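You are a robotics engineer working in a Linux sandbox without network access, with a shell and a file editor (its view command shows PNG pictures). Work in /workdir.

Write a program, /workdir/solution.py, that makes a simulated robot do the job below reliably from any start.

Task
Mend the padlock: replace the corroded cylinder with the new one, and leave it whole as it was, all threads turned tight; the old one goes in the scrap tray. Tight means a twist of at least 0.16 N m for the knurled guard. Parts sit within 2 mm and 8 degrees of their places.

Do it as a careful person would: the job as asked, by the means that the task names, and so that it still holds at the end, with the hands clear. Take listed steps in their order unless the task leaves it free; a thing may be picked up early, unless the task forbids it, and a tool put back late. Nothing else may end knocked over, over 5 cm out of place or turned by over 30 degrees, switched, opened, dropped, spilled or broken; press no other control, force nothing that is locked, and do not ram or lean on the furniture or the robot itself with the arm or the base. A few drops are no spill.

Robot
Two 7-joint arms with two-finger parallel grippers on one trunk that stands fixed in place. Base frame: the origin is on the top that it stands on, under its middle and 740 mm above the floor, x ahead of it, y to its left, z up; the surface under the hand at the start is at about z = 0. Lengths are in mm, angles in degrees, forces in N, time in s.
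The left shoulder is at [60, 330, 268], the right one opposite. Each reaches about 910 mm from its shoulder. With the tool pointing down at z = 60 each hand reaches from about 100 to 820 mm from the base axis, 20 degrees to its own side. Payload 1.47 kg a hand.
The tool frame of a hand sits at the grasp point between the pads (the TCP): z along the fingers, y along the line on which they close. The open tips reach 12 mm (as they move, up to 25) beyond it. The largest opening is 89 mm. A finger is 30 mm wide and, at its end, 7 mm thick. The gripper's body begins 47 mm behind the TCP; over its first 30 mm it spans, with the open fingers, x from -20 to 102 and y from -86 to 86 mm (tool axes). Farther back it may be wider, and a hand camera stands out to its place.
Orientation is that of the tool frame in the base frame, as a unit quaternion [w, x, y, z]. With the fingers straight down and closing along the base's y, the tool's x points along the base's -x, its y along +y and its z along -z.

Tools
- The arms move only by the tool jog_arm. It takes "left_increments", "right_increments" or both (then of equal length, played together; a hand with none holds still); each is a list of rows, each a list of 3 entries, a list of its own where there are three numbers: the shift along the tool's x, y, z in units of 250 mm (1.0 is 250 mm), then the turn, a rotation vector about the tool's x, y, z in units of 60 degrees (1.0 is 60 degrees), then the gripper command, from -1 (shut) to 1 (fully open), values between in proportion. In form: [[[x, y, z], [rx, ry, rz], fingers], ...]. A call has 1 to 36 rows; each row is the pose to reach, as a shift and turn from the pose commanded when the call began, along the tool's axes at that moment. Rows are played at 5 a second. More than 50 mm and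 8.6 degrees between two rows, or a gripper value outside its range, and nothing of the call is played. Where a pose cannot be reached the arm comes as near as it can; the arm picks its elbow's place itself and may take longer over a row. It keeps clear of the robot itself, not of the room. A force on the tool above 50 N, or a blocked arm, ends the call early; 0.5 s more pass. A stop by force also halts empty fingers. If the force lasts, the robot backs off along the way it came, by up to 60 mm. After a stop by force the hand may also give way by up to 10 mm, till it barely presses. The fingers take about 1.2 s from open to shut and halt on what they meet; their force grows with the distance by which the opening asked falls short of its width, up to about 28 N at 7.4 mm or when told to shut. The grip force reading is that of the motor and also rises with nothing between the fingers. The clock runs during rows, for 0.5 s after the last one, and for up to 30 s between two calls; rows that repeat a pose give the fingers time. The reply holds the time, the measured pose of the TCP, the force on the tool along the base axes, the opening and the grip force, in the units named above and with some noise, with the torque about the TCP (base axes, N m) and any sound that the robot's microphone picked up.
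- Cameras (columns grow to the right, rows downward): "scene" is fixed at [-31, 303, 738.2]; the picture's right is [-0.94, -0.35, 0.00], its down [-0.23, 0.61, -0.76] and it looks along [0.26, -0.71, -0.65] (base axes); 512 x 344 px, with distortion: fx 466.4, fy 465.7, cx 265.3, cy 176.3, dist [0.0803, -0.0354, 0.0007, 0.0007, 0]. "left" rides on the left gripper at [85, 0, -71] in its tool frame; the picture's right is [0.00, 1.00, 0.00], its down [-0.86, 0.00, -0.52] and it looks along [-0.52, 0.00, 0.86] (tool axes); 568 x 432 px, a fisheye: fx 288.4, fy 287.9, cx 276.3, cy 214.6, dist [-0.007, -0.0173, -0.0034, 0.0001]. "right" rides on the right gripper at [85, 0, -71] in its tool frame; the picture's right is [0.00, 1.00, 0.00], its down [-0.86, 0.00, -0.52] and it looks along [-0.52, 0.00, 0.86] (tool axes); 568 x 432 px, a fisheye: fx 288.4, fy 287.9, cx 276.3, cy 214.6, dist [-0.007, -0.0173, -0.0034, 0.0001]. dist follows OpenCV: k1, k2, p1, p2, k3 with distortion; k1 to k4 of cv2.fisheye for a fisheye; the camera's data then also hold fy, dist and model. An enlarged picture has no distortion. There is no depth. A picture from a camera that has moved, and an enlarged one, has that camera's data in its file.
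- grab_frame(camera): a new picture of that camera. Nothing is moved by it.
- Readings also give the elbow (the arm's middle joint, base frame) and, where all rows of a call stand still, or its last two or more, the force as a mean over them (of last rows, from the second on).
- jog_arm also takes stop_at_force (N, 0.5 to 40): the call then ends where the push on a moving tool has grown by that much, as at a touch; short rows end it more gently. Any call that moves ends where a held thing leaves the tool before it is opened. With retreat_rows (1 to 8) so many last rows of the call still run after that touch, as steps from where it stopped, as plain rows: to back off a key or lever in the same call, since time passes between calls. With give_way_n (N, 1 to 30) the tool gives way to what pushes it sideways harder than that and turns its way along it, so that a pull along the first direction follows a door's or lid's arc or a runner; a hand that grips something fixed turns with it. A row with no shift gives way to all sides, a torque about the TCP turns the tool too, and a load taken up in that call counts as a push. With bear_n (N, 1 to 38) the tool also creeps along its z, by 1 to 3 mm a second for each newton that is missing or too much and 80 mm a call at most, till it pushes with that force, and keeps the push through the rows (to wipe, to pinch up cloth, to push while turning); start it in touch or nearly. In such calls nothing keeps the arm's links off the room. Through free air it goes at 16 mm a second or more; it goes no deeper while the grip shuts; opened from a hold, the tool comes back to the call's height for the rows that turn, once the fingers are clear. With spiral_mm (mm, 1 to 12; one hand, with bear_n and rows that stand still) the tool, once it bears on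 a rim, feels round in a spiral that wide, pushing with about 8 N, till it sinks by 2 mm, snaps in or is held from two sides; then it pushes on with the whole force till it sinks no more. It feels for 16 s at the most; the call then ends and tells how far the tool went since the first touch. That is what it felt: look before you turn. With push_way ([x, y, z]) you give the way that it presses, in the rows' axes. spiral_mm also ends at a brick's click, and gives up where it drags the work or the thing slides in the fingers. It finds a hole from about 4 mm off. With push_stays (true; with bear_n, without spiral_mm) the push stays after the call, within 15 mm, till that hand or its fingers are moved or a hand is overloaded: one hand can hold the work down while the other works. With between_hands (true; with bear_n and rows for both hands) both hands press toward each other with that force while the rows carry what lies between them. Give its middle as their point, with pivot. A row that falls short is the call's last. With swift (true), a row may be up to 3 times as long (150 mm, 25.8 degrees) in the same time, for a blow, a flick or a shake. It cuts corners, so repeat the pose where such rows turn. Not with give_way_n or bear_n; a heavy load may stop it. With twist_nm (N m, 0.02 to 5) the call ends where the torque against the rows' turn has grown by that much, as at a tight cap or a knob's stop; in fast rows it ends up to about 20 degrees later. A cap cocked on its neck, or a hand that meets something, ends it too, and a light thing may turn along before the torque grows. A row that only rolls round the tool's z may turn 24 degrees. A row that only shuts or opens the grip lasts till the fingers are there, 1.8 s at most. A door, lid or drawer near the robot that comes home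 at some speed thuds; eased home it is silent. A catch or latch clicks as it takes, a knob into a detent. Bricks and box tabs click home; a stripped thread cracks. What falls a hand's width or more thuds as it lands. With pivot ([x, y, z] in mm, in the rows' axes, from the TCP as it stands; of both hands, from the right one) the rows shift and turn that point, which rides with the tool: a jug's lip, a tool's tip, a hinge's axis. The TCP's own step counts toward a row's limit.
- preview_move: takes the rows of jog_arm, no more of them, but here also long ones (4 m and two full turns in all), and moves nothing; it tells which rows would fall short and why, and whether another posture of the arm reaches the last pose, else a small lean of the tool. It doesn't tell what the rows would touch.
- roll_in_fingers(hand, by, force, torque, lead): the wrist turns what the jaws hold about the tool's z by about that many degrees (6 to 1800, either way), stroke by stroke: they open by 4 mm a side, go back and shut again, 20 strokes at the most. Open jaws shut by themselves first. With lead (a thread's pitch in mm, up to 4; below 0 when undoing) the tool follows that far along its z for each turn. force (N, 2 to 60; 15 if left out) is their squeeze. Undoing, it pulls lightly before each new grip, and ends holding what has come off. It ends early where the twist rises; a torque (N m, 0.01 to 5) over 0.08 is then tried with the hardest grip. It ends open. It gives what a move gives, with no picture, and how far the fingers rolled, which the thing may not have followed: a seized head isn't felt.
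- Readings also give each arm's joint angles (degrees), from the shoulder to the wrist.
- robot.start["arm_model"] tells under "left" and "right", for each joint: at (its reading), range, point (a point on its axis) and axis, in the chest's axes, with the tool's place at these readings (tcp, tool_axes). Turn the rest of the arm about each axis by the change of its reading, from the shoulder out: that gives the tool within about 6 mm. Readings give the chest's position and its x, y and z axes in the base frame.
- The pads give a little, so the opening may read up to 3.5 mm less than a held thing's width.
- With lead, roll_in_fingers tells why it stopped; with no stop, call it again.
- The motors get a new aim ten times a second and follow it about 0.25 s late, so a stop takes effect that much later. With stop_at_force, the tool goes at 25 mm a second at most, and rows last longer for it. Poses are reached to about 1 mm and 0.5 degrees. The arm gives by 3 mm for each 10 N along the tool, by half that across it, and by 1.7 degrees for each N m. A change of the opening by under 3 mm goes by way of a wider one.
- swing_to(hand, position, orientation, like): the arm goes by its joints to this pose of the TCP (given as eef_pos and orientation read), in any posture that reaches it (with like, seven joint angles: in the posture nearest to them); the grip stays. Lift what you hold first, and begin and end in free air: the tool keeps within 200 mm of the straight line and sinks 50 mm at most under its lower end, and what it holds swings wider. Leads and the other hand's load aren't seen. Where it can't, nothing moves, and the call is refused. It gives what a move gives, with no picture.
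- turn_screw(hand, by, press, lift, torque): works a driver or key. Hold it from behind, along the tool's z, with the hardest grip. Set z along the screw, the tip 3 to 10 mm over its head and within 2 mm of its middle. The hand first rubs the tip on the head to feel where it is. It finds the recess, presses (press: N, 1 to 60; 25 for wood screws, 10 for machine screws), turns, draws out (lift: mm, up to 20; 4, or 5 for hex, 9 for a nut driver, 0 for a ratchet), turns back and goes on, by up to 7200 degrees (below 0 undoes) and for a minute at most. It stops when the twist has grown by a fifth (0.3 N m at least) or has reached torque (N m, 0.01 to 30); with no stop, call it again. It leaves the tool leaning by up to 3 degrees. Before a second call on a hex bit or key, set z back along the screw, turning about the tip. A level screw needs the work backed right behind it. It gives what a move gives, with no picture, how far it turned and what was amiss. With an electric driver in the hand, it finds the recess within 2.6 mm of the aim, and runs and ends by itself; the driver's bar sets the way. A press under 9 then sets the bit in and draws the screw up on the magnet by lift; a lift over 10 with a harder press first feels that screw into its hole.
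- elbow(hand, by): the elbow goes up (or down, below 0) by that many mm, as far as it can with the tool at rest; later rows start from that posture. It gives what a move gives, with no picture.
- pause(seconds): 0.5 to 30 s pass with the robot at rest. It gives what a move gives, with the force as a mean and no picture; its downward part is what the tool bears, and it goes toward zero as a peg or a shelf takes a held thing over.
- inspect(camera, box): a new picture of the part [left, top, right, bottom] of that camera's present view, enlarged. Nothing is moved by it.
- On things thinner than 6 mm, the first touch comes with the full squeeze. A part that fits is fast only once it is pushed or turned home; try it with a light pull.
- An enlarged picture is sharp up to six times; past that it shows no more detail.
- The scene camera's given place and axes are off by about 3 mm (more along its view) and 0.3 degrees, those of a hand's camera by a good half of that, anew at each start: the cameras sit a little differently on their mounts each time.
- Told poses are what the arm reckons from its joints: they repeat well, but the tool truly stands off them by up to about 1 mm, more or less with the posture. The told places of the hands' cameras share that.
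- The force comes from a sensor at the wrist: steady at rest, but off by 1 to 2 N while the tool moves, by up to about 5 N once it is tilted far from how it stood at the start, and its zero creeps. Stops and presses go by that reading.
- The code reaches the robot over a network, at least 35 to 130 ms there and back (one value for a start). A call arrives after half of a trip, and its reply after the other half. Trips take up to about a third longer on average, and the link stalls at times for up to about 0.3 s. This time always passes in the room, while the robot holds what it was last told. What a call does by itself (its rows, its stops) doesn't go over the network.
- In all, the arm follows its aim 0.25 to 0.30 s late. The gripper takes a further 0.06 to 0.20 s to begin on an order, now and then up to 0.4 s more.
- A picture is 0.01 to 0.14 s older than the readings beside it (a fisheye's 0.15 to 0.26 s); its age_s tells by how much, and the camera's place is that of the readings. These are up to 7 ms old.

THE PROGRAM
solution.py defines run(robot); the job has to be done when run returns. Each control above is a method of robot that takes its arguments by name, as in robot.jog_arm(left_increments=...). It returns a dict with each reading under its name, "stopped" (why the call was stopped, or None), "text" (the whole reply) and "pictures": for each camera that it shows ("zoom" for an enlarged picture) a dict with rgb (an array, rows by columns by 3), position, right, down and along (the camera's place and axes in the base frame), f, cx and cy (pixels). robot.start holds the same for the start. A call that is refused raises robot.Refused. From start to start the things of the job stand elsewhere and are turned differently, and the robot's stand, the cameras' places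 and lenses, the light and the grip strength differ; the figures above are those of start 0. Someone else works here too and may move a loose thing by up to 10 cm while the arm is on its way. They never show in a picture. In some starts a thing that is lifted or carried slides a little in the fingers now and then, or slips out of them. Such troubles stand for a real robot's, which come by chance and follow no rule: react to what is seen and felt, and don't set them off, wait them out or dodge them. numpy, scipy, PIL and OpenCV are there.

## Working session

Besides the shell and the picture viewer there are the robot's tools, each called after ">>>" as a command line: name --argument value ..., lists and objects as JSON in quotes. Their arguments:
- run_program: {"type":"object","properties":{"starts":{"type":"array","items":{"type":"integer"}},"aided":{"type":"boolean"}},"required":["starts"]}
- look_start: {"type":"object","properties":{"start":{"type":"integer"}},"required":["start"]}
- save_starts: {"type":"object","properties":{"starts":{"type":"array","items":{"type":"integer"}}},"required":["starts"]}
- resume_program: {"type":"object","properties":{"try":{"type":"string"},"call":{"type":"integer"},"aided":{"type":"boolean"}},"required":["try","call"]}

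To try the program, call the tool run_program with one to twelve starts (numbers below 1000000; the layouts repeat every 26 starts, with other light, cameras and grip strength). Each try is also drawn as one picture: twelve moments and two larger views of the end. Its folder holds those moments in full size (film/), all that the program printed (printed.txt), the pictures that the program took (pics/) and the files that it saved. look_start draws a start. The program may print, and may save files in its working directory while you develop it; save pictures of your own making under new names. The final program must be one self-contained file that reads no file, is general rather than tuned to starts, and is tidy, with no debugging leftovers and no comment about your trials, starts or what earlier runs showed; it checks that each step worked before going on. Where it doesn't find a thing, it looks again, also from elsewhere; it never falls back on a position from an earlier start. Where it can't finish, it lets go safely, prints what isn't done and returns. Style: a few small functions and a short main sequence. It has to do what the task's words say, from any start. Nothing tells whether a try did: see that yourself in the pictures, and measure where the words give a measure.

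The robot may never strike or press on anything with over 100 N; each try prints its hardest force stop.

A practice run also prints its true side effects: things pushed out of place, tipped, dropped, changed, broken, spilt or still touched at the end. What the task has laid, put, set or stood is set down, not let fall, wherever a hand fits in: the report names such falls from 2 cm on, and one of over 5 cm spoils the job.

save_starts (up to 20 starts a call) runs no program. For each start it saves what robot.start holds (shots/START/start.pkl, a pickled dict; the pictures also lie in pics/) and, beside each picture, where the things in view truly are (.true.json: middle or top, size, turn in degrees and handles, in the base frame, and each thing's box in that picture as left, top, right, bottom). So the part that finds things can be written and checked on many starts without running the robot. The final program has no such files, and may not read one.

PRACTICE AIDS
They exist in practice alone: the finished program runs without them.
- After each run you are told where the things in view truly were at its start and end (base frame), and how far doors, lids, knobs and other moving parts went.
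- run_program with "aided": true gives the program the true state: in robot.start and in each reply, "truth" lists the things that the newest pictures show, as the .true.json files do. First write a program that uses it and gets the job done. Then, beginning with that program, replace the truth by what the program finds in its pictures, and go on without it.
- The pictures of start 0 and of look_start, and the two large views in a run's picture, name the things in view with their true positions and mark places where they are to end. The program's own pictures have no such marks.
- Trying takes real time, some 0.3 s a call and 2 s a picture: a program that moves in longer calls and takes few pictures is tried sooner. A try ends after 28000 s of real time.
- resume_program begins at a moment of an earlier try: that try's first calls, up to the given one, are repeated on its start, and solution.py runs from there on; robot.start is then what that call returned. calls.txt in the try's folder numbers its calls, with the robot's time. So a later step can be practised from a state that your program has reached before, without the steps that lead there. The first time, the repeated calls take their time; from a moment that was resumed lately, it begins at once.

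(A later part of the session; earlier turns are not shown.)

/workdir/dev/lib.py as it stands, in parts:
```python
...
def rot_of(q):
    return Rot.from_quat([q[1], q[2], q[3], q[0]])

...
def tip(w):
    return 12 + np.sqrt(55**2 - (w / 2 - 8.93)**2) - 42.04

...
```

View /workdir/dev/a.png

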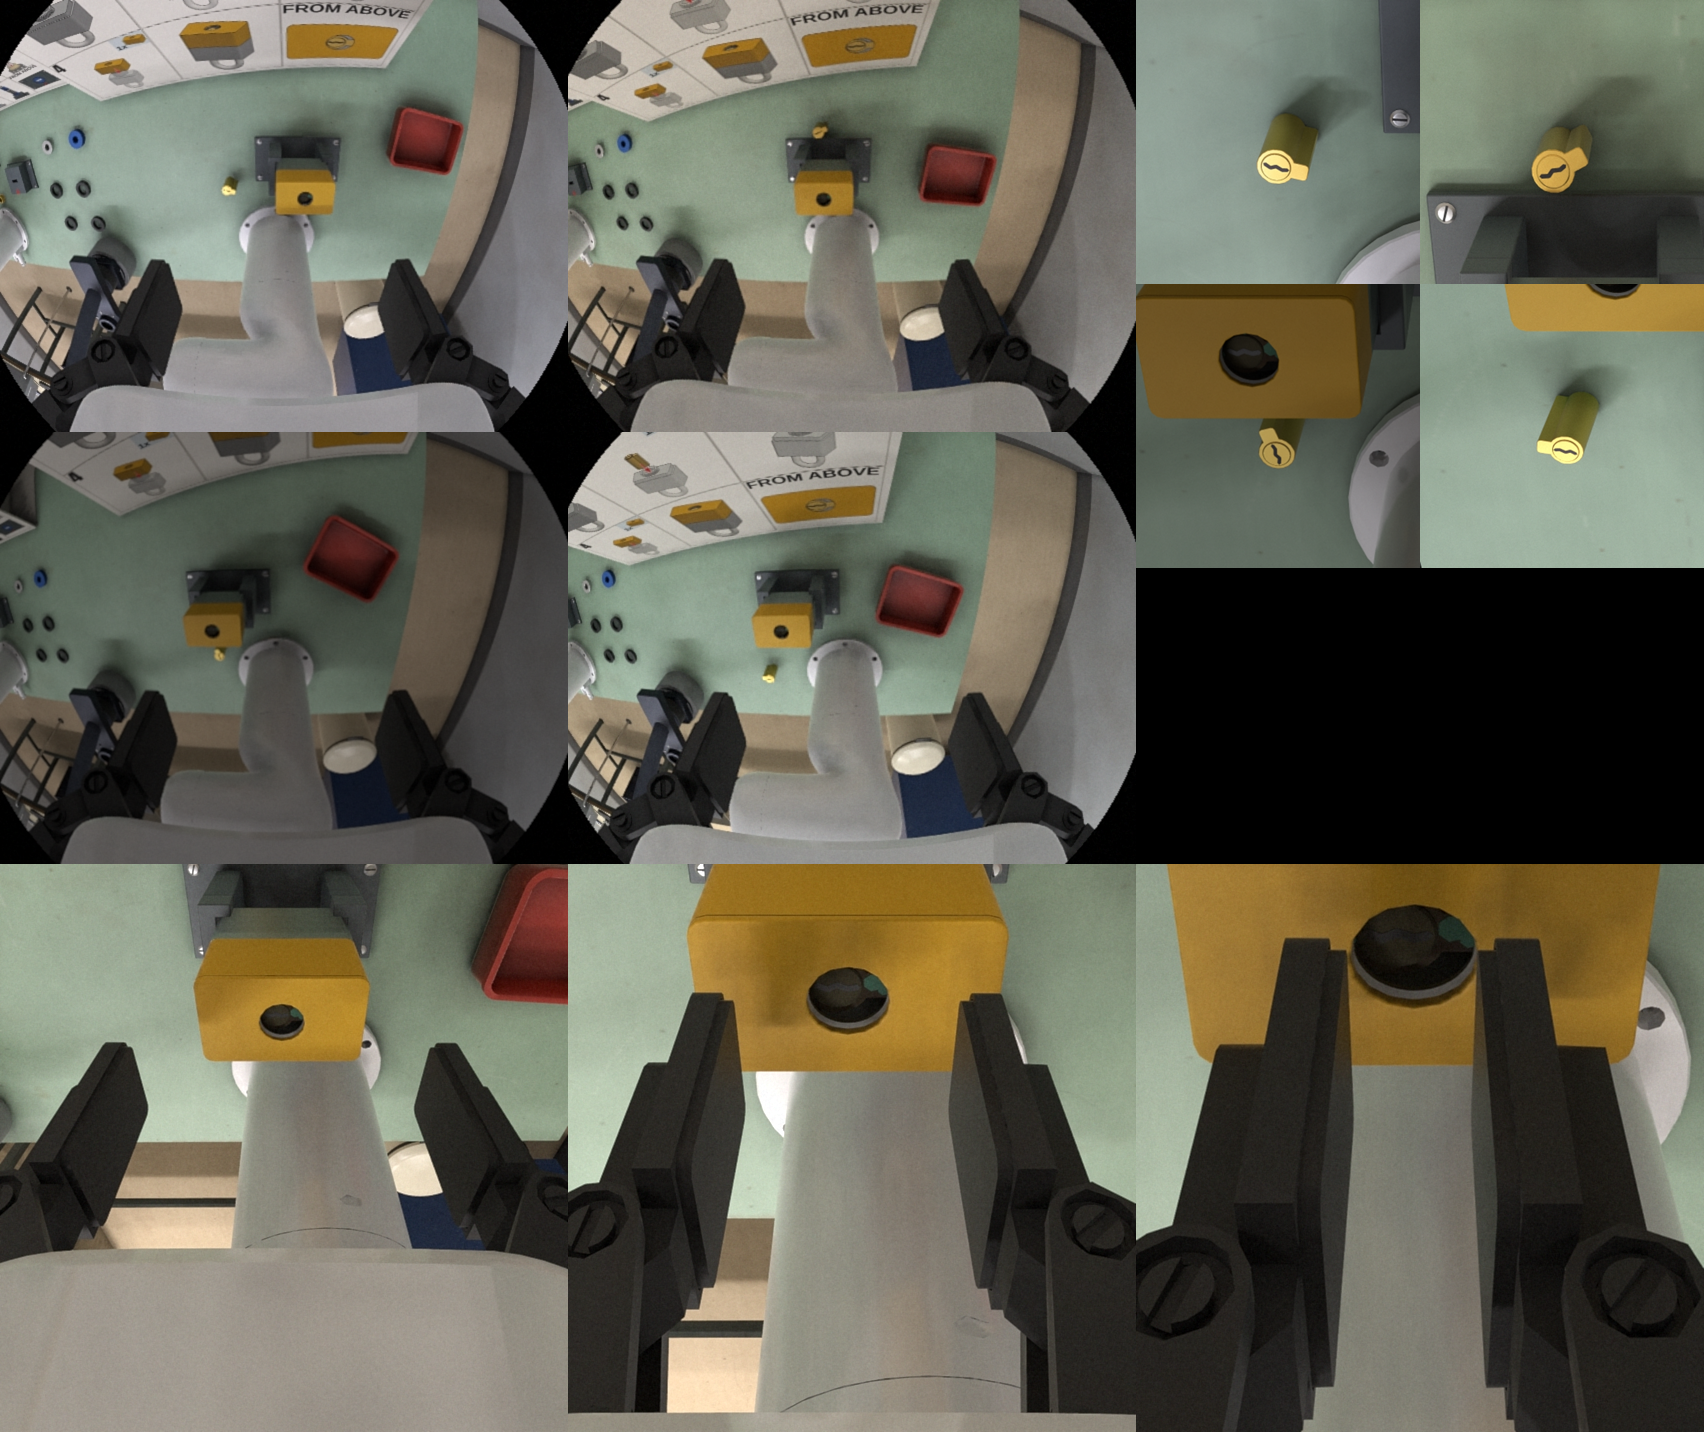

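```bash
cd /workdir; cat > dev/cal.py <<'E'
import sys, pickle, numpy as np, cv2
sys.path.insert(0,'dev')
from lib import *
from scipy.optimize import least_squares
from scipy.ndimage import map_coordinates
def rrect(a,b,r,step=1.5):
    P=[]
    for k,(sx,sy) in enumerate(((1,1),(-1,1),(-1,-1),(1,-1))):
        for t in np.linspace(0,90,5): P.append([sx*(a-r)+r*np.cos(np.radians(90*k+t)), sy*(b-r)+r*np.sin(np.radians(90*k+t))])
    return np.array(P)
def dense(P,step,closed=True):
    Q=np.roll(P,-1,0) if closed else P[1:]
    pts=[];tan=[]
    for p,q in zip(P,Q):
        L=np.linalg.norm(q-p)
        if L<1e-6: continue
        n=max(1,int(round(L/step)))
        for k in range(n): pts.append(p+(q-p)*(k+.5)/n); tan.append((q-p)/L)
    return np.array(pts),np.array(tan)
def proj(o,P,c=np.zeros(6)):
    pic=o['pic']; Rt=rot_of(o['q'])
    A=np.array([pic['right'],pic['down'],pic['along']])
    A=(Rt*Rot.from_rotvec(np.radians(c[3:]))*Rt.inv()).apply(A)
    v=(P-pic['position']-Rt.apply(c[:3]))@A.T
    return v[:,:2]/v[:,2:]*pic['f']+[pic['cx'],pic['cy']]
def search(img,uv,n,w):
    s=np.arange(-w-1,w+1.01,.5); t=np.array([-2,-1,0,1,2.])
    tg=np.c_[-n[:,1],n[:,0]]
    X=uv[:,None,None]+n[:,None,None]*s[None,:,None,None]+tg[:,None,None]*t[None,None,:,None]
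    pr=cv2.remap(img,X[...,0].reshape(len(uv),-1).astype('f4'),X[...,1].reshape(len(uv),-1).astype('f4'),cv2.INTER_LINEAR,borderMode=cv2.BORDER_REPLICATE).reshape(len(uv),len(s),5,3).mean(2)
    g=np.linalg.norm(pr[:,2:]-pr[:,:-2],axis=2); s=s[1:-1]
    k=np.clip((g*np.exp(-.5*(s/w)**2)).argmax(1),1,len(s)-2); i=np.arange(len(k))
    a,b,c=g[i,k-1],g[i,k],g[i,k+1]
    return s[k]+.5*np.clip(.5*(a-c)/np.minimum(a-2*b+c,-1e-6),-1,1), b
def calib(s,run='010'):
    out,T=pickle.load(open(f'runs/{run}_start{s}/data.pkl','rb'))
    obs=[o for o in out if o['tag']=='cover']
    for o in obs: o['img']=cv2.GaussianBlur(o['pic']['rgb'].astype('f4'),(0,0),.8)
    L=np.array(T['weather cover']['centre'])
    P0,T0=dense(rrect(32,20,4),1.5)
    def world(x,o):
        R=Rot.from_euler('z',-90+x[3],degrees=True); t=np.array([L[0]+x[0],L[1]+x[1],126+x[2]])
        P=R.apply(np.c_[P0,0*P0[:,0]])+t; Tn=R.apply(np.c_[T0,0*P0[:,0]])
        N=np.cross(Tn,[0,0,1]); vis=((o['pic']['position']-P)*N).sum(1)>0
        return P,Tn,vis
    x=np.zeros(10)
    for w in (20,12,8,5,3,2,2):
        M=[]
        for o in obs:
            P,Tn,vis=world(x,o); P=P-np.outer(vis,[0,0,34])
            uv=proj(o,P,x[4:]); d=proj(o,P+.1*Tn,x[4:])-uv; d/=np.linalg.norm(d,axis=1)[:,None]; n=np.c_[d[:,1],-d[:,0]]
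            off,g=search(o['img'],uv,n,w); M.append((vis,uv+n*off[:,None],n,g>6))
        def res(x):
            r=[]
            for o,(vis,tg,n,ok) in zip(obs,M):
                P,_,_=world(x,o); P=P-np.outer(vis,[0,0,34])
                r.append(((proj(o,P,x[4:])-tg)*n).sum(1)[ok])
            return np.concatenate(r+[x[7:]/.17*3,[x[2]*10]])
        sol=least_squares(res,x,loss='soft_l1',f_scale=w/4); x=sol.x
    print(s,'obj',x[:4].round(2),'cam',x[4:7].round(2),'rot',x[7:].round(2),'rms',np.median(abs(sol.fun)).round(2), 'told',rot_of(obs[0]['q']).inv().apply(obs[0]['pic']['position']-obs[0]['p']).round(1))
    return out,x
if __name__=='__main__':
    pickle.dump({s:calib(s) for s in (7,8,11,19)},open('dev/cal.pkl','wb'))
E
python3 dev/cal.py
```

```text
7 obj [-0.66 -1.31  0.    0.05] cam [ 1.02 -1.3  -1.11] rot [ 0.17 -0.03 -0.  ] rms 0.2 told [ 84.6   1.2 -71. ]
8 obj [0.44 0.03 0.   1.16] cam [ 1.39 -0.3  -2.98] rot [ 0.05  0.2  -1.28] rms 0.37 told [ 86.1  -0.6 -70.7]
11 obj [-0.26  0.98 -0.01 -0.51] cam [-0.54  0.51 -0.49] rot [-0.16 -0.    0.42] rms 0.3 told [ 85.3  -1.3 -70.8]
19 obj [-0.62  0.9   0.   -0.35] cam [-1.84 -1.65  1.64] rot [-0.01  0.08 -0.02] rms 0.36 told [ 85.   -0.8 -70.9]
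```

```bash
cd /workdir; sed -i 's|x\[7:\]/.17\*3,\[x\[2\]\*10\]|x[7:]/.17*1,[x[2]*10,x[3]*1000]|' dev/cal.py; python3 dev/cal.py; cat > dev/fing.py <<'E'
from cal import *
D=pickle.load(open('dev/cal.pkl','rb'))
def model(g,w):
    t=tip(w); P=[];T=[]
    for s in (-1,1):
        h=w/2
        segs=[([15,h+2.7,t+g[0]],[15,h+6.3,t+g[0]]),([15,h+7+g[1],t-2],[15,h+7+g[1],t-15]),
              ([12,h+g[2],t-1+g[3]],[-11,h+g[2],t-1+g[3]]),([-14+g[4],h+g[2],t-5],[-14+g[4],h+g[2],t-28])]
        for a,b in segs:
            a=np.array(a)*[1,s,1]; b=np.array(b)*[1,s,1]
            for k in np.linspace(0,1,10): P.append(a+(b-a)*k); T.append((b-a)/np.linalg.norm(b-a))
    return np.array(P),np.array(T)
obs=[]
for s,(out,x) in D.items():
    for o in [o for o in out if o['tag']=='fingers'][2:]:
        o['c']=x[4:]; o['s']=s; o['img']=cv2.GaussianBlur(np.sqrt(o['pic']['rgb'].astype('f4'))*16,(0,0),.8); obs.append(o)
def uvs(g,o,c=None):
    P,T=model(g,o['w']); R=rot_of(o['q']); c=o['c'] if c is None else c
    uv=proj(o,R.apply(P)+o['p'],c); d=proj(o,R.apply(P+.1*T)+o['p'],c)-uv; d/=np.linalg.norm(d,axis=1)[:,None]
    return uv,np.c_[d[:,1],-d[:,0]]
g=np.zeros(5)
for w in (8,5,3,2):
    M=[]
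    for o in obs:
        uv,n=uvs(g,o); off,gr=search(o['img'],uv,n,w); M.append((uv+n*off[:,None],n))
    sol=least_squares(lambda g:np.concatenate([((uvs(g,o)[0]-tg)*n).sum(1) for o,(tg,n) in zip(obs,M)]),g,loss='soft_l1'); g=sol.x
print(g.round(2),np.median(abs(sol.fun)))
ims=[]
for o in obs:
    c=np.zeros(6)
    for w in (25,15,8,5,3,2):
        uv,n=uvs(g,o,c); off,gr=search(o['img'],uv,n,w); tg=uv+n*off[:,None]
        sol=least_squares(lambda x:((uvs(g,o,np.r_[x,0,0,0])[0]-tg)*n).sum(1),c[:3],loss='soft_l1'); c=np.r_[sol.x,0,0,0]
    A=np.array([-85,0,71+25.]); eq=o['c'][:3]+np.cross(np.radians(o['c'][3:]),A)
    print(o['s'],o['w'],c[:3].round(2),'diff',(c[:3]-eq).round(2),np.median(abs(sol.fun)).round(2))
    im=o['pic']['rgb'].copy()
    for u in uvs(g,o,c)[0]: cv2.circle(im,(int(round(u[0])),int(round(u[1]))),1,(255,0,0),-1)
    ims.append(im[:400])
cv2.imwrite('dev/a.png',np.hstack(ims[3:6])[...,::-1])
E
PYTHONPATH=dev python3 dev/fing.py
```

```text
7 obj [-0.66 -1.3   0.    0.  ] cam [ 1.03 -1.25 -1.11] rot [ 0.17 -0.03  0.04] rms 0.2 told [ 84.6   1.2 -71. ]
8 obj [0.44 0.33 0.01 0.  ] cam [ 1.43  0.78 -2.91] rot [-0.05  0.19 -0.28] rms 0.5 told [ 86.1  -0.6 -70.7]
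11 obj [-0.25  0.86 -0.02 -0.  ] cam [-0.54  0.03 -0.45] rot [-0.12  0.   -0.01] rms 0.33 told [ 85.3  -1.3 -70.8]
19 obj [-0.59  0.82  0.   -0.  ] cam [-1.85 -1.99  1.69] rot [ 0.02  0.08 -0.34] rms 0.44 told [ 85.   -0.8 -70.9]Traceback (most recent call last):
  File "/workdir/dev/fing.py", line 1, in <module>
    from cal import *
  File "/workdir/dev/cal.py", line 1, in <module>
    import sys, pickle, numpy as np, cv2
ModuleNotFoundError: No module named 'cv2'
```

View /workdir/dev/a.png

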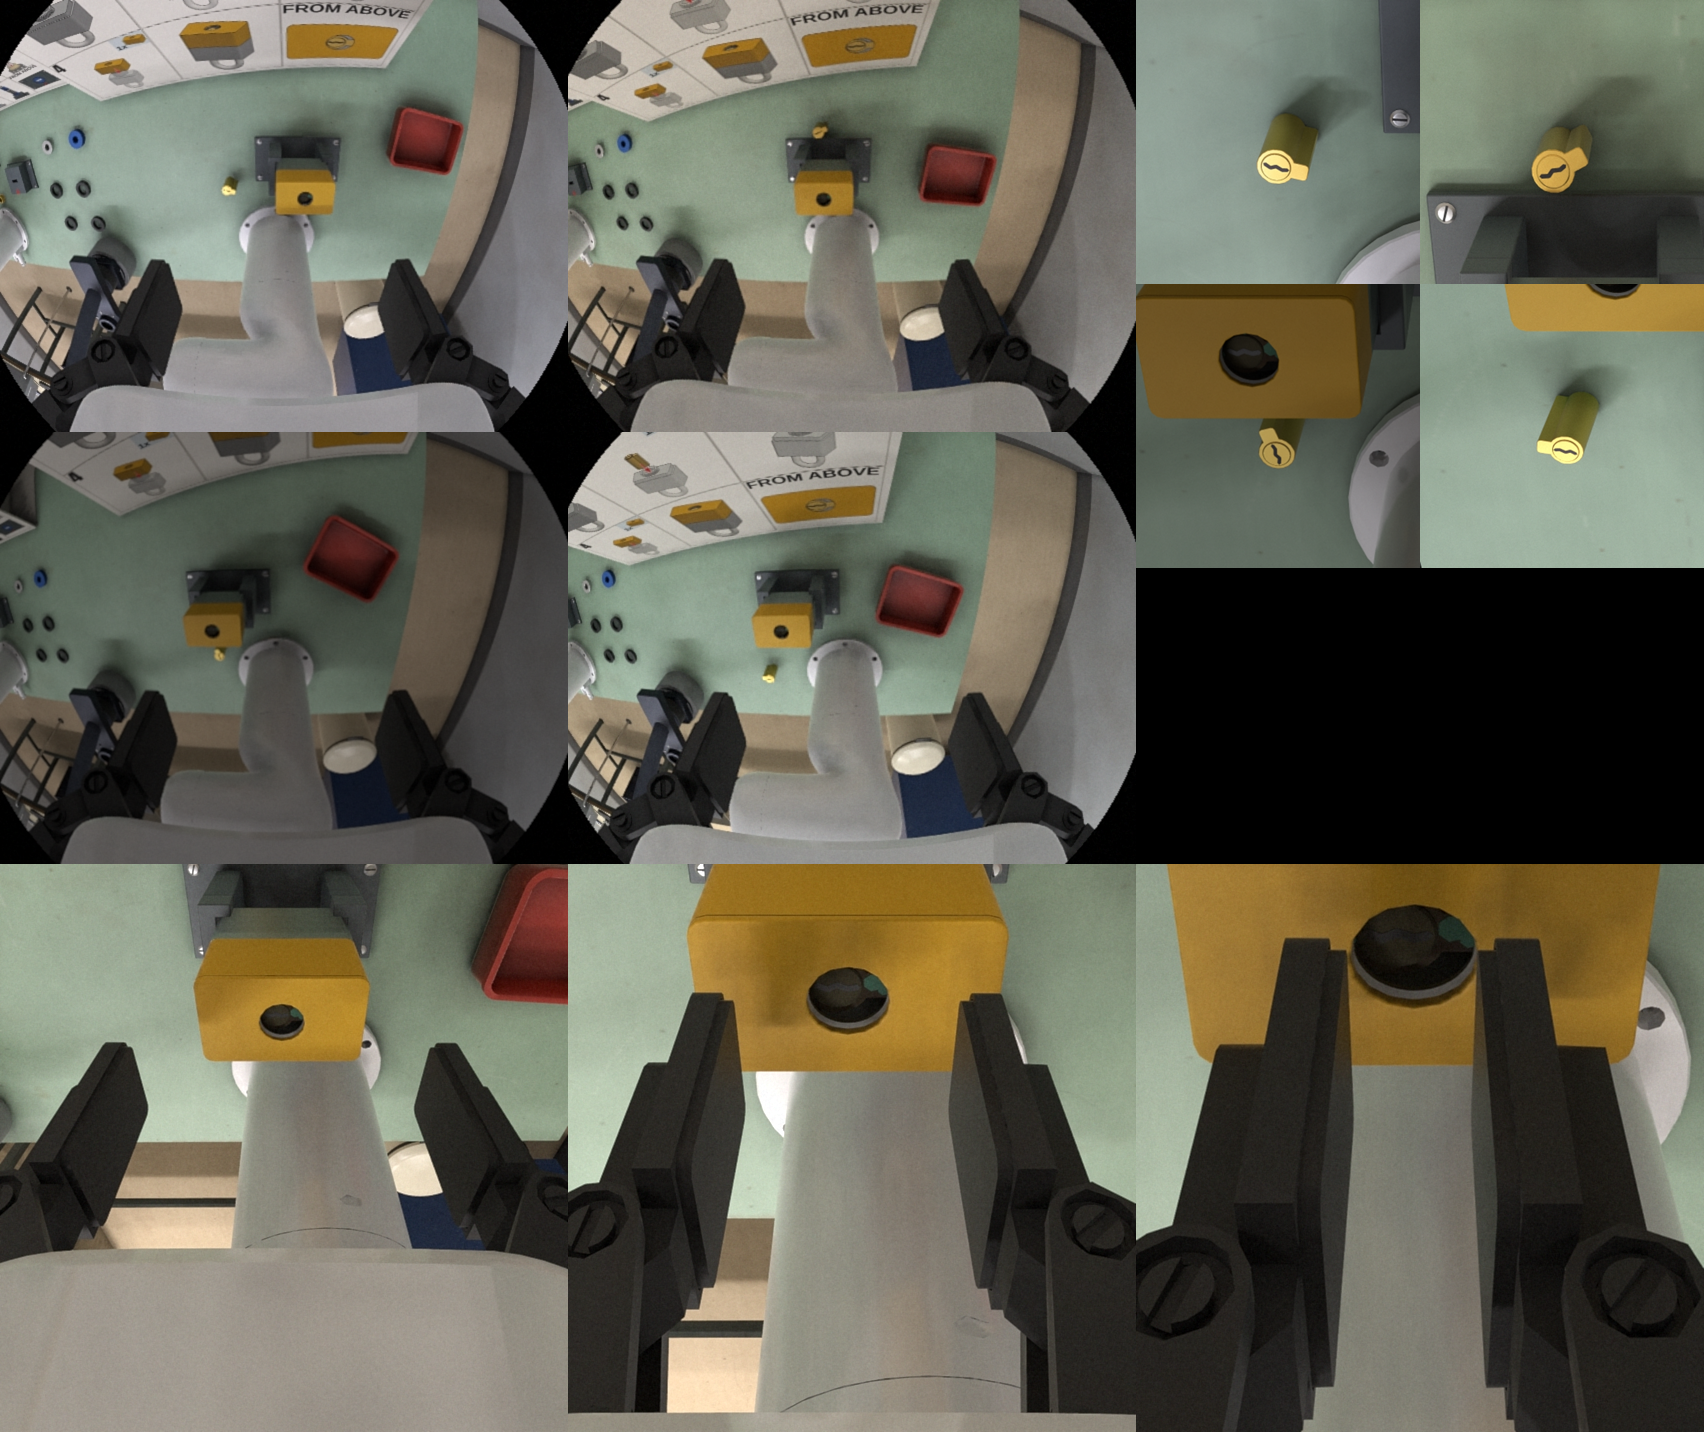

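```bash
cd /workdir; rm dev/a.png; python3 dev/fing.py
```

```text
[-2.06  0.94  1.09  0.85 -2.09] 1.4412243558736741
7 88.8 [ 1.74 -2.67 -2.13] diff [ 0.77 -1.08 -0.98] 0.35
7 40.0 [ 3.3  -2.76 -4.4 ] diff [ 2.33 -1.17 -3.25] 0.52
7 15.2 [-0.08 -1.57  0.2 ] diff [-1.05  0.02  1.35] 0.33
8 88.9 [ 1.32  1.9  -3.34] diff [-0.42  0.62 -0.72] 0.31
8 40.3 [ 3.03  1.87 -5.8 ] diff [ 1.29  0.59 -3.18] 0.58
8 15.2 [ 5.28  1.73 -8.94] diff [ 3.53  0.45 -6.31] 1.61
11 89.0 [ 0.05  1.26 -1.  ] diff [ 0.59  1.02 -0.55] 0.34
11 40.3 [ 1.36  1.32 -2.99] diff [ 1.89  1.08 -2.54] 0.53
11 15.4 [ 3.89  1.28 -6.53] diff [ 4.42  1.04 -6.08] 1.43
19 88.9 [-1.3  -0.43  2.12] diff [0.42 1.1  0.32] 0.29
19 40.0 [ 0.04 -0.67 -0.08] diff [ 1.75  0.86 -1.88] 0.83
19 15.1 [ 2.51 -0.85 -3.44] diff [ 4.23  0.68 -5.24] 1.83
```

```bash
cd /workdir; cat > dev/fing2.py <<'E'
from cal import *
D=pickle.load(open('dev/cal.pkl','rb'))
def ray(o,u,c):
    pic=o['pic']; Rt=rot_of(o['q']); A=Rt.inv().apply(np.array([pic['right'],pic['down'],pic['along']]))
    A=Rot.from_rotvec(np.radians(c[3:])).apply(A)
    return Rt.inv().apply(pic['position']-o['p'])+c[:3], np.array([(u[0]-pic['cx'])/pic['f'],(u[1]-pic['cy'])/pic['f'],1])@A
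for s in (8,):
    out,x=D[s]
    for o in [o for o in out if o['tag']=='fingers'][2:]:
        g=cv2.GaussianBlur(o['pic']['rgb'].max(2),(0,0),1); m=(g<75).astype('u1'); m=cv2.morphologyEx(m,cv2.MORPH_OPEN,np.ones((3,3)))
        print('w',o['w'],'tip',tip(o['w']).round(1), o['pic']['f'])
        for c in cv2.findContours(m,cv2.RETR_EXTERNAL,cv2.CHAIN_APPROX_NONE)[0]:
            if cv2.contourArea(c)<3000: continue
            for u in cv2.approxPolyDP(c,1.5,True)[:,0]:
                e,d=ray(o,u,x[4:]); P=e+d*(15-e[0])/d[0]
                if P[2]<-12 or P[2]>60 or abs(P[1])>70: continue
                Q=e+d*(np.sign(P[1])*o['w']/2-e[1])/d[1]
                print('  ',u,'x=15: y-w/2',(abs(P[1])-o['w']/2).round(1),'z',P[2].round(1),' | on pad plane',Q[[0,2]].round(1))
E
python3 dev/fing2.py
```

```text
w 88.9 tip 12.0 367.6
   [436 180] x=15: y-w/2 1.3 z 10.7  | on pad plane [17.1  8.2]
   [429 187] x=15: y-w/2 -1.8 z 7.6  | on pad plane [11.9 11. ]
   [416 236] x=15: y-w/2 -11.2 z -10.5  | on pad plane [-9.3 10.8]
   [487 224] x=15: y-w/2 8.5 z -6.5  | on pad plane [ 26.6 -17.3]
   [480 220] x=15: y-w/2 7.3 z -5.1  | on pad plane [ 25.2 -14.8]
   [457 181] x=15: y-w/2 7.5 z 10.3  | on pad plane [25.4 -1.8]
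   [124 179] x=15: y-w/2 2.7 z 10.5  | on pad plane [19.1  5.7]
   [106 179] x=15: y-w/2 8.0 z 10.5  | on pad plane [26.  -2.4]
   [102 183] x=15: y-w/2 8.5 z 8.7  | on pad plane [26.5 -4.5]
   [ 80 219] x=15: y-w/2 8.2 z -5.3  | on pad plane [ 26.2 -16. ]
   [ 71 226] x=15: y-w/2 9.4 z -7.7  | on pad plane [ 27.5 -19.2]
   [146 239] x=15: y-w/2 -11.0 z -11.8  | on pad plane [-8.7  8.6]
   [132 187] x=15: y-w/2 -0.9 z 7.0  | on pad plane [13.5  8.7]
w 40.3 tip 23.8 670.8
   [406 130] x=15: y-w/2 2.2 z 22.9  | on pad plane [22.1 13.3]
   [400 138] x=15: y-w/2 0.8 z 20.5  | on pad plane [17.6 17.1]
   [393 139] x=15: y-w/2 -0.5 z 20.2  | on pad plane [13.1 22.8]
   [397 162] x=15: y-w/2 -0.7 z 14.0  | on pad plane [12.3 17.2]
   [392 169] x=15: y-w/2 -1.8 z 12.2  | on pad plane [ 7.8 20.7]
   [398 168] x=15: y-w/2 -0.8 z 12.4  | on pad plane [12.1 15.9]
   [399 171] x=15: y-w/2 -0.7 z 11.7  | on pad plane [12.3 14.9]
   [393 173] x=15: y-w/2 -1.8 z 11.1  | on pad plane [ 7.9 19.5]
   [393 179] x=15: y-w/2 -2.0 z 9.7  | on pad plane [ 7.  18.9]
   [396 180] x=15: y-w/2 -1.5 z 9.4  | on pad plane [ 9.  16.4]
   [397 187] x=15: y-w/2 -1.6 z 7.7  | on pad plane [ 8.6 14.9]
   [393 189] x=15: y-w/2 -2.3 z 7.3  | on pad plane [ 5.5 18. ]
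   [393 196] x=15: y-w/2 -2.5 z 5.6  | on pad plane [ 4.4 17.3]
   [388 197] x=15: y-w/2 -3.4 z 5.4  | on pad plane [ 0.3 21.5]
   [388 205] x=15: y-w/2 -3.6 z 3.6  | on pad plane [-1.  20.7]
   [385 209] x=15: y-w/2 -4.2 z 2.7  | on pad plane [-4.2 23.1]
   [382 234] x=15: y-w/2 -5.3 z -2.5  | on pad plane [-11.2  23.3]
   [383 263] x=15: y-w/2 -5.8 z -8.0  | on pad plane [-15.   19.3]
   [479 203] x=15: y-w/2 10.6 z 4.1  | on pad plane [ 40.2 -23. ]
   [477 201] x=15: y-w/2 10.4 z 4.6  | on pad plane [ 39.9 -22.4]
   [456 201] x=15: y-w/2 7.1 z 4.6  | on pad plane [ 34.1 -16.1]
   [453 198] x=15: y-w/2 6.8 z 5.2  | on pad plane [ 33.5 -14.9]
   [433 131] x=15: y-w/2 7.0 z 22.6  | on pad plane [33.8 -2.4]
   [152 130] x=15: y-w/2 2.9 z 22.6  | on pad plane [24.1 10.5]
   [124 131] x=15: y-w/2 7.9 z 22.3  | on pad plane [35.1 -4.4]
   [101 197] x=15: y-w/2 8.0 z 5.2  | on pad plane [ 35.3 -16.9]
   [ 98 200] x=15: y-w/2 8.3 z 4.5  | on pad plane [ 35.8 -18. ]
   [ 80 200] x=15: y-w/2 11.1 z 4.5  | on pad plane [ 40.4 -23. ]
   [ 75 206] x=15: y-w/2 11.5 z 3.2  | on pad plane [ 41.  -24.5]
   [175 253] x=15: y-w/2 -5.2 z -6.3  | on pad plane [-9.7 16.8]
   [175 235] x=15: y-w/2 -4.7 z -2.8  | on pad plane [-6.7 18.5]
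   [164 139] x=15: y-w/2 0.4 z 20.0  | on pad plane [16.4 18.2]
   [156 137] x=15: y-w/2 1.9 z 20.6  | on pad plane [21.1 12.5]
   [241 125] x=15: y-w/2 -12.9 z 24.2  | on pad plane [-107.2  189.9]
   [241 137] x=15: y-w/2 -13.1 z 20.7  | on pad plane [-112.5  187.2]
   [247 153] x=15: y-w/2 -14.3 z 16.2  | on pad plane [-153.9  226.5]
   [252 152] x=15: y-w/2 -15.2 z 16.5  | on pad plane [-192.3  275.3]
   [270 158] x=15: y-w/2 -18.3 z 14.9  | on pad plane [-589.6  756.5]
   [289 158] x=15: y-w/2 -18.8 z 14.9  | on pad plane [-1315.   1646.7]
   [303 154] x=15: y-w/2 -16.4 z 16.0  | on pad plane [-333.1  448.3]
   [314 144] x=15: y-w/2 -14.5 z 18.7  | on pad plane [-179.  267.]
   [318 135] x=15: y-w/2 -13.7 z 21.3  | on pad plane [-144.4  231. ]
   [318 128] x=15: y-w/2 -13.6 z 23.4  | on pad plane [-141.2  233.3]
   [309 116] x=15: y-w/2 -15.1 z 27.1  | on pad plane [-213.1  345.3]
   [306 116] x=15: y-w/2 -15.6 z 27.1  | on pad plane [-252.5  400.2]
   [307 123] x=15: y-w/2 -15.5 z 24.9  | on pad plane [-242.9  376.9]
   [304 125] x=15: y-w/2 -16.1 z 24.3  | on pad plane [-291.7  440.3]
   [297 121] x=15: y-w/2 -17.3 z 25.5  | on pad plane [-477.9  702.4]
   [297 116] x=15: y-w/2 -17.3 z 27.0  | on pad plane [-472.6  707.2]
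   [303 115] x=15: y-w/2 -16.2 z 27.4  | on pad plane [-303.   472.3]
   [303 110] x=15: y-w/2 -16.1 z 29.0  | on pad plane [-299.1  475.4]
   [286 104] x=15: y-w/2 -19.3 z 30.9  | on pad plane [-2569.6  3774.5]
   [262 106] x=15: y-w/2 -16.5 z 30.2  | on pad plane [-284.   460.4]
   [251 112] x=15: y-w/2 -14.5 z 28.3  | on pad plane [-160.4  275.9]
w 15.2 tip 24.9 1031.0
   [360  75] x=15: y-w/2 1.8 z 24.2  | on pad plane [29.2  5. ]
   [357  86] x=15: y-w/2 1.3 z 22.1  | on pad plane [25.9  7.6]
   [341  87] x=15: y-w/2 -0.6 z 21.9  | on pad plane [ 9.  29.8]
   [342 163] x=15: y-w/2 -1.1 z 8.8  | on pad plane [ 2.7 22.8]
   [340 175] x=15: y-w/2 -1.4 z 6.9  | on pad plane [-1.4 25.3]
   [342 185] x=15: y-w/2 -1.2 z 5.4  | on pad plane [ 0.5 21.3]
   [340 186] x=15: y-w/2 -1.4 z 5.3  | on pad plane [-2.6 24.5]
   [338 206] x=15: y-w/2 -1.8 z 2.4  | on pad plane [-7.9 26.5]
   [337 282] x=15: y-w/2 -2.3 z -7.4  | on pad plane [-17.8  22.6]
   [469 185] x=15: y-w/2 11.7 z 5.5  | on pad plane [ 59.6 -43.3]
   [422 182] x=15: y-w/2 7.0 z 5.9  | on pad plane [ 50.4 -33. ]
   [419 179] x=15: y-w/2 6.7 z 6.4  | on pad plane [ 49.7 -32.1]
   [402  76] x=15: y-w/2 6.7 z 24.1  | on pad plane [ 49.6 -22.7]
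   [191  75] x=15: y-w/2 2.9 z 24.1  | on pad plane [34.3 -1.9]
   [149  76] x=15: y-w/2 7.8 z 23.9  | on pad plane [ 50.8 -24.5]
   [129 179] x=15: y-w/2 7.8 z 6.2  | on pad plane [ 50.9 -33.5]
   [125 182] x=15: y-w/2 8.2 z 5.8  | on pad plane [ 51.7 -34.6]
   [ 86 181] x=15: y-w/2 12.2 z 5.9  | on pad plane [ 58.8 -42.3]
   [ 81 185] x=15: y-w/2 12.6 z 5.3  | on pad plane [ 59.4 -43.2]
   [215 284] x=15: y-w/2 -1.8 z -7.7  | on pad plane [-6.5 11.9]
   [216 234] x=15: y-w/2 -1.5 z -1.5  | on pad plane [-2.6 16.1]
   [211 153] x=15: y-w/2 -0.3 z 10.3  | on pad plane [11.8 14. ]
   [209  87] x=15: y-w/2 0.6 z 21.8  | on pad plane [20.2 15. ]
   [195  86] x=15: y-w/2 2.2 z 22.0  | on pad plane [31.   0.9]
   [280  40] x=15: y-w/2 -7.5 z 31.4  | on pad plane [-1498.2  2231.8]
   [253  44] x=15: y-w/2 -4.2 z 30.5  | on pad plane [-68.4 150.8]
   [235  53] x=15: y-w/2 -2.1 z 28.6  | on pad plane [-11.2  65.8]
   [219  72] x=15: y-w/2 -0.4 z 24.7  | on pad plane [11.3 29.7]
   [214  91] x=15: y-w/2 -0.0 z 21.1  | on pad plane [14.9 21.2]
   [219 112] x=15: y-w/2 -0.8 z 17.2  | on pad plane [ 6.9 27.4]
   [234 128] x=15: y-w/2 -2.6 z 14.4  | on pad plane [-20.3  57.4]
   [251 137] x=15: y-w/2 -4.5 z 12.9  | on pad plane [-80.3 127.1]
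   [276 142] x=15: y-w/2 -7.2 z 12.1  | on pad plane [-728.7  894.8]
   [303 138] x=15: y-w/2 -5.1 z 12.8  | on pad plane [-151.2  211.7]
   [321 128] x=15: y-w/2 -3.1 z 14.5  | on pad plane [-38.1  79.3]
   [333 114] x=15: y-w/2 -1.7 z 16.9  | on pad plane [-6.6 44.1]
   [333 111] x=15: y-w/2 -1.7 z 17.5  | on pad plane [-6.3 44.3]
   [327 115] x=15: y-w/2 -2.4 z 16.8  | on pad plane [-19.5  59.9]
   [323 112] x=15: y-w/2 -2.8 z 17.3  | on pad plane [-29.6  73.4]
   [330 105] x=15: y-w/2 -2.0 z 18.5  | on pad plane [-11.5  52.3]
   [338  90] x=15: y-w/2 -0.9 z 21.3  | on pad plane [ 4.4 35.2]
   [338  76] x=15: y-w/2 -0.8 z 24.0  | on pad plane [ 5.9 36.3]
   [323  55] x=15: y-w/2 -2.4 z 28.3  | on pad plane [-21.4  79.6]
   [303  44] x=15: y-w/2 -4.8 z 30.6  | on pad plane [-126.4  234.5]
```

```bash
cd /workdir; python3 - <<'E'
import re
s=open('dev/cal.py').read().replace("[x[2]*10,x[3]*1000]","[x[2]*10,x[3]*3]").replace("x[7:]/.17*1","x[7:]/.17*4"); open('dev/cal.py','w').write(s)
s=open('dev/fing.py').read()
s=s.replace("[2:]:","[2:3]:").replace("g=np.zeros(5)","g=np.array([-1.5,.4,0,-1.2,3])").replace("[-11,h+g[2]","[-6,h+g[2]").replace("[12,h+g[2]","[10,h+g[2]").replace("h+g[2]","h").replace("t-2]","t-3]").replace("t-15]","t-14]").replace("ims[3:6]","[im[130:370] for im in ims[:3]]")
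open('dev/fing.py','w').write(s)
E
python3 dev/cal.py; python3 dev/fing.py; ls runs/006*/pics/*zoom.png runs/008*/pics/*zoom.png; cat runs/008*/pics/073_zoom.json
```

```text
7 obj [-0.66 -1.31  0.    0.05] cam [ 1.02 -1.3  -1.11] rot [ 0.17 -0.03 -0.  ] rms 0.2 told [ 84.6   1.2 -71. ]
8 obj [0.44 0.05 0.   1.07] cam [ 1.39 -0.22 -2.97] rot [ 0.04  0.2  -1.2 ] rms 0.38 told [ 86.1  -0.6 -70.7]
11 obj [-0.26  0.97 -0.02 -0.46] cam [-0.54  0.46 -0.49] rot [-0.15  0.    0.38] rms 0.31 told [ 85.3  -1.3 -70.8]
19 obj [-0.61  0.9   0.   -0.35] cam [-1.83 -1.64  1.64] rot [-0.01  0.08 -0.01] rms 0.35 told [ 85.   -0.8 -70.9]
[-2.26  1.37  0.   -0.44  0.99] 1.2235843638292216
7 88.8 [ 2.15 -2.67 -2.48] diff [ 1.18 -1.09 -1.32] 0.8
8 88.9 [ 1.72  1.89 -3.73] diff [-0.01  0.41 -1.05] 0.77
11 89.0 [ 0.45  1.25 -1.37] diff [ 0.99  1.1  -0.88] 0.83
19 88.9 [-0.9  -0.38  1.8 ] diff [0.8  1.22 0.04] 0.93
runs/006_start6/pics/006_zoom.png
runs/006_start6/pics/025_zoom.png
runs/006_start6/pics/034_zoom.png
runs/006_start6/pics/039_zoom.png
runs/006_start6/pics/042_zoom.png
runs/008_start6/pics/055_zoom.png
runs/008_start6/pics/063_zoom.png
runs/008_start6/pics/066_zoom.png
runs/008_start6/pics/079_zoom.png
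runs/008_start6/pics/087_zoom.png
runs/008_start6/pics/089_zoom.pngcat: 'runs/008*/pics/073_zoom.json': No such file or directory
```

View /workdir/dev/a.png

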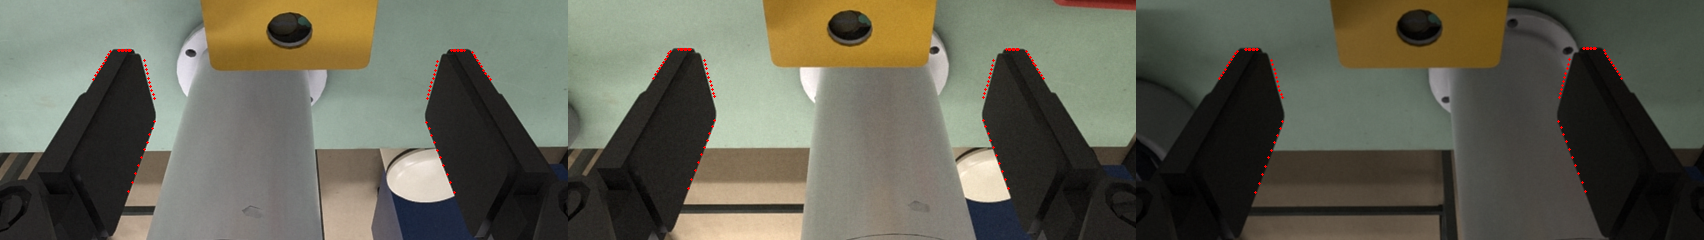

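```bash
cd /workdir; cat > dev/fing.py <<'E'
from cal import *
D=pickle.load(open('dev/cal.pkl','rb'))
def model(g,w):
    t=tip(w); P=[];T=[]
    for s in (-1,1):
        h=w/2
        segs=[([15,h+3,t+g[0]],[15,h+6,t+g[0]]),([15,h+g[1],t-4],[15,h+g[1],t-15]),
              ([10,h,t+g[2]],[-7,h,t+g[2]]),([g[3],h,t-7],[g[3],h,t-28])]
        for a,b in segs:
            a=np.array(a)*[1,s,1]; b=np.array(b)*[1,s,1]
            for k in np.linspace(0,1,10): P.append(a+(b-a)*k); T.append((b-a)/np.linalg.norm(b-a))
    return np.array(P),np.array(T)
obs=[]
for s,(out,x) in D.items():
    for o in [o for o in out if o['tag']=='fingers'][2:3]:
        o['c']=x[4:]; o['s']=s; o['img']=cv2.GaussianBlur(np.sqrt(o['pic']['rgb'].astype('f4'))*16,(0,0),.8); obs.append(o)
        o['eq']=o['c'][:3]+np.cross(np.radians(o['c'][3:]),[-85,0,91.])
def uvs(g,o,c):
    P,T=model(g,o['w']); R=rot_of(o['q']); c=np.r_[c,0,0,0]
    uv=proj(o,R.apply(P)+o['p'],c); d=proj(o,R.apply(P+.1*T)+o['p'],c)-uv; d/=np.linalg.norm(d,axis=1)[:,None]
    return uv,np.c_[d[:,1],-d[:,0]]
x=np.r_[-1.5,7.4,-2,-11,np.concatenate([o['eq'] for o in obs])]
for w in (12,8,5,3,3,2,2):
    M=[]
    for i,o in enumerate(obs):
        uv,n=uvs(x,o,x[4+3*i:7+3*i]); off,gr=search(o['img'],uv,n,w); M.append((uv+n*off[:,None],n))
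    def res(x):
        d=x[4:].reshape(-1,3)-[o['eq'] for o in obs]
        return np.concatenate([((uvs(x,o,x[4+3*i:7+3*i])[0]-tg)*n).sum(1) for i,(o,(tg,n)) in enumerate(zip(obs,M))]+[d.mean(0)[[0,2]]*30])
    sol=least_squares(res,x,loss='soft_l1'); x=sol.x
print(x[:4].round(2),np.median(abs(sol.fun))); print(x[4:].reshape(-1,3).round(2)); print((x[4:].reshape(-1,3)-[o['eq'] for o in obs]).round(2))
print(sol.fun[:80].reshape(8,10).round(1))
E
python3 dev/fing.py; cat > dev/ortho.py <<'E'
import json,cv2,numpy as np,sys
def ortho(f,c,z,half=20,ppm=12,shift=(0,0,0)):
    cam=json.load(open(f.replace('.png','.json'))); im=cv2.imread(f)
    g=np.arange(-half*ppm,half*ppm)/ppm
    P=np.stack([c[0]-g[:,None]+0*g,c[1]-g+0*g[:,None],np.full((len(g),)*2,z)],-1)-cam['position']-shift
    u=cam['f']*(P@cam['right'])/(P@cam['along'])+cam['cx']; v=cam['f']*(P@cam['down'])/(P@cam['along'])+cam['cy']
    o=cv2.remap(im,u.astype('f4'),v.astype('f4'),cv2.INTER_CUBIC)
    for k in range(0,len(g),5*ppm):
        o[k,::4]=(0,0,255); o[::4,k]=(0,0,255)
    return o
if __name__=='__main__':
    a=ortho('runs/008_start6/pics/087_zoom.png',(198,-360),108)
    b=ortho('runs/006_start6/pics/034_zoom.png',(198,-360),123)
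    c=ortho('runs/008_start6/pics/063_zoom.png',(198,-360),120)
    d=ortho('runs/006_start6/pics/034_zoom.png',(198,-360),100,40,6)
    e=ortho('runs/006_start6/pics/006_zoom.png',(198,-360),126,40,6)
    f=ortho('runs/010_start8/pics/006_zoom.png',(250,-301),34)
    cv2.imwrite('dev/a.png',np.vstack([np.hstack([a,b,c]),np.hstack([d,e,f])]))
E
ls runs/010_start8/pics/*zoom.png | head -4;  python3 dev/ortho.py
```

```text
[ -1.85   7.68  -1.96 -14.32] 0.08921596437792514
[[ 1.39 -2.65 -1.68]
 [ 0.96  1.88 -2.85]
 [-0.28  1.25 -0.52]
 [-1.63 -0.41  2.49]]
[[ 0.42 -1.08 -0.52]
 [-0.75  0.39 -0.18]
 [ 0.26  1.11 -0.04]
 [ 0.08  1.2   0.74]]
[[-0.2 -0.2 -0.2 -0.2 -0.2 -0.2 -0.2 -0.2 -0.2 -0.2]
 [-0.1 -0.1 -0.1 -0.1 -0.1 -0.1 -0.1 -0.1 -0.1 -0.1]
 [ 0.2  0.2  0.2  0.3  0.2  0.2  0.2  0.2  0.2  0.3]
 [ 0.  -0.  -0.   0.  -0.2 -0.2 -0.3 -0.2 -0.2 -0.2]
 [ 0.1 -0.  -0.1 -0.3 -0.4 -0.4 -0.5 -0.5 -0.5 -0.5]
 [ 0.1  0.  -0.   0.   0.1 -0.  -0.1 -0.1 -0.1 -0.1]
 [ 0.2  0.1  0.1  0.2  0.1  0.1  0.1  0.1  0.1  0. ]
 [-0.  -0.  -0.  -0.  -0.1 -0.1 -0.2 -0.2 -0.2 -0. ]]
runs/010_start8/pics/001_zoom.png
runs/010_start8/pics/005_zoom.png
runs/010_start8/pics/006_zoom.png
runs/010_start8/pics/009_zoom.png
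```

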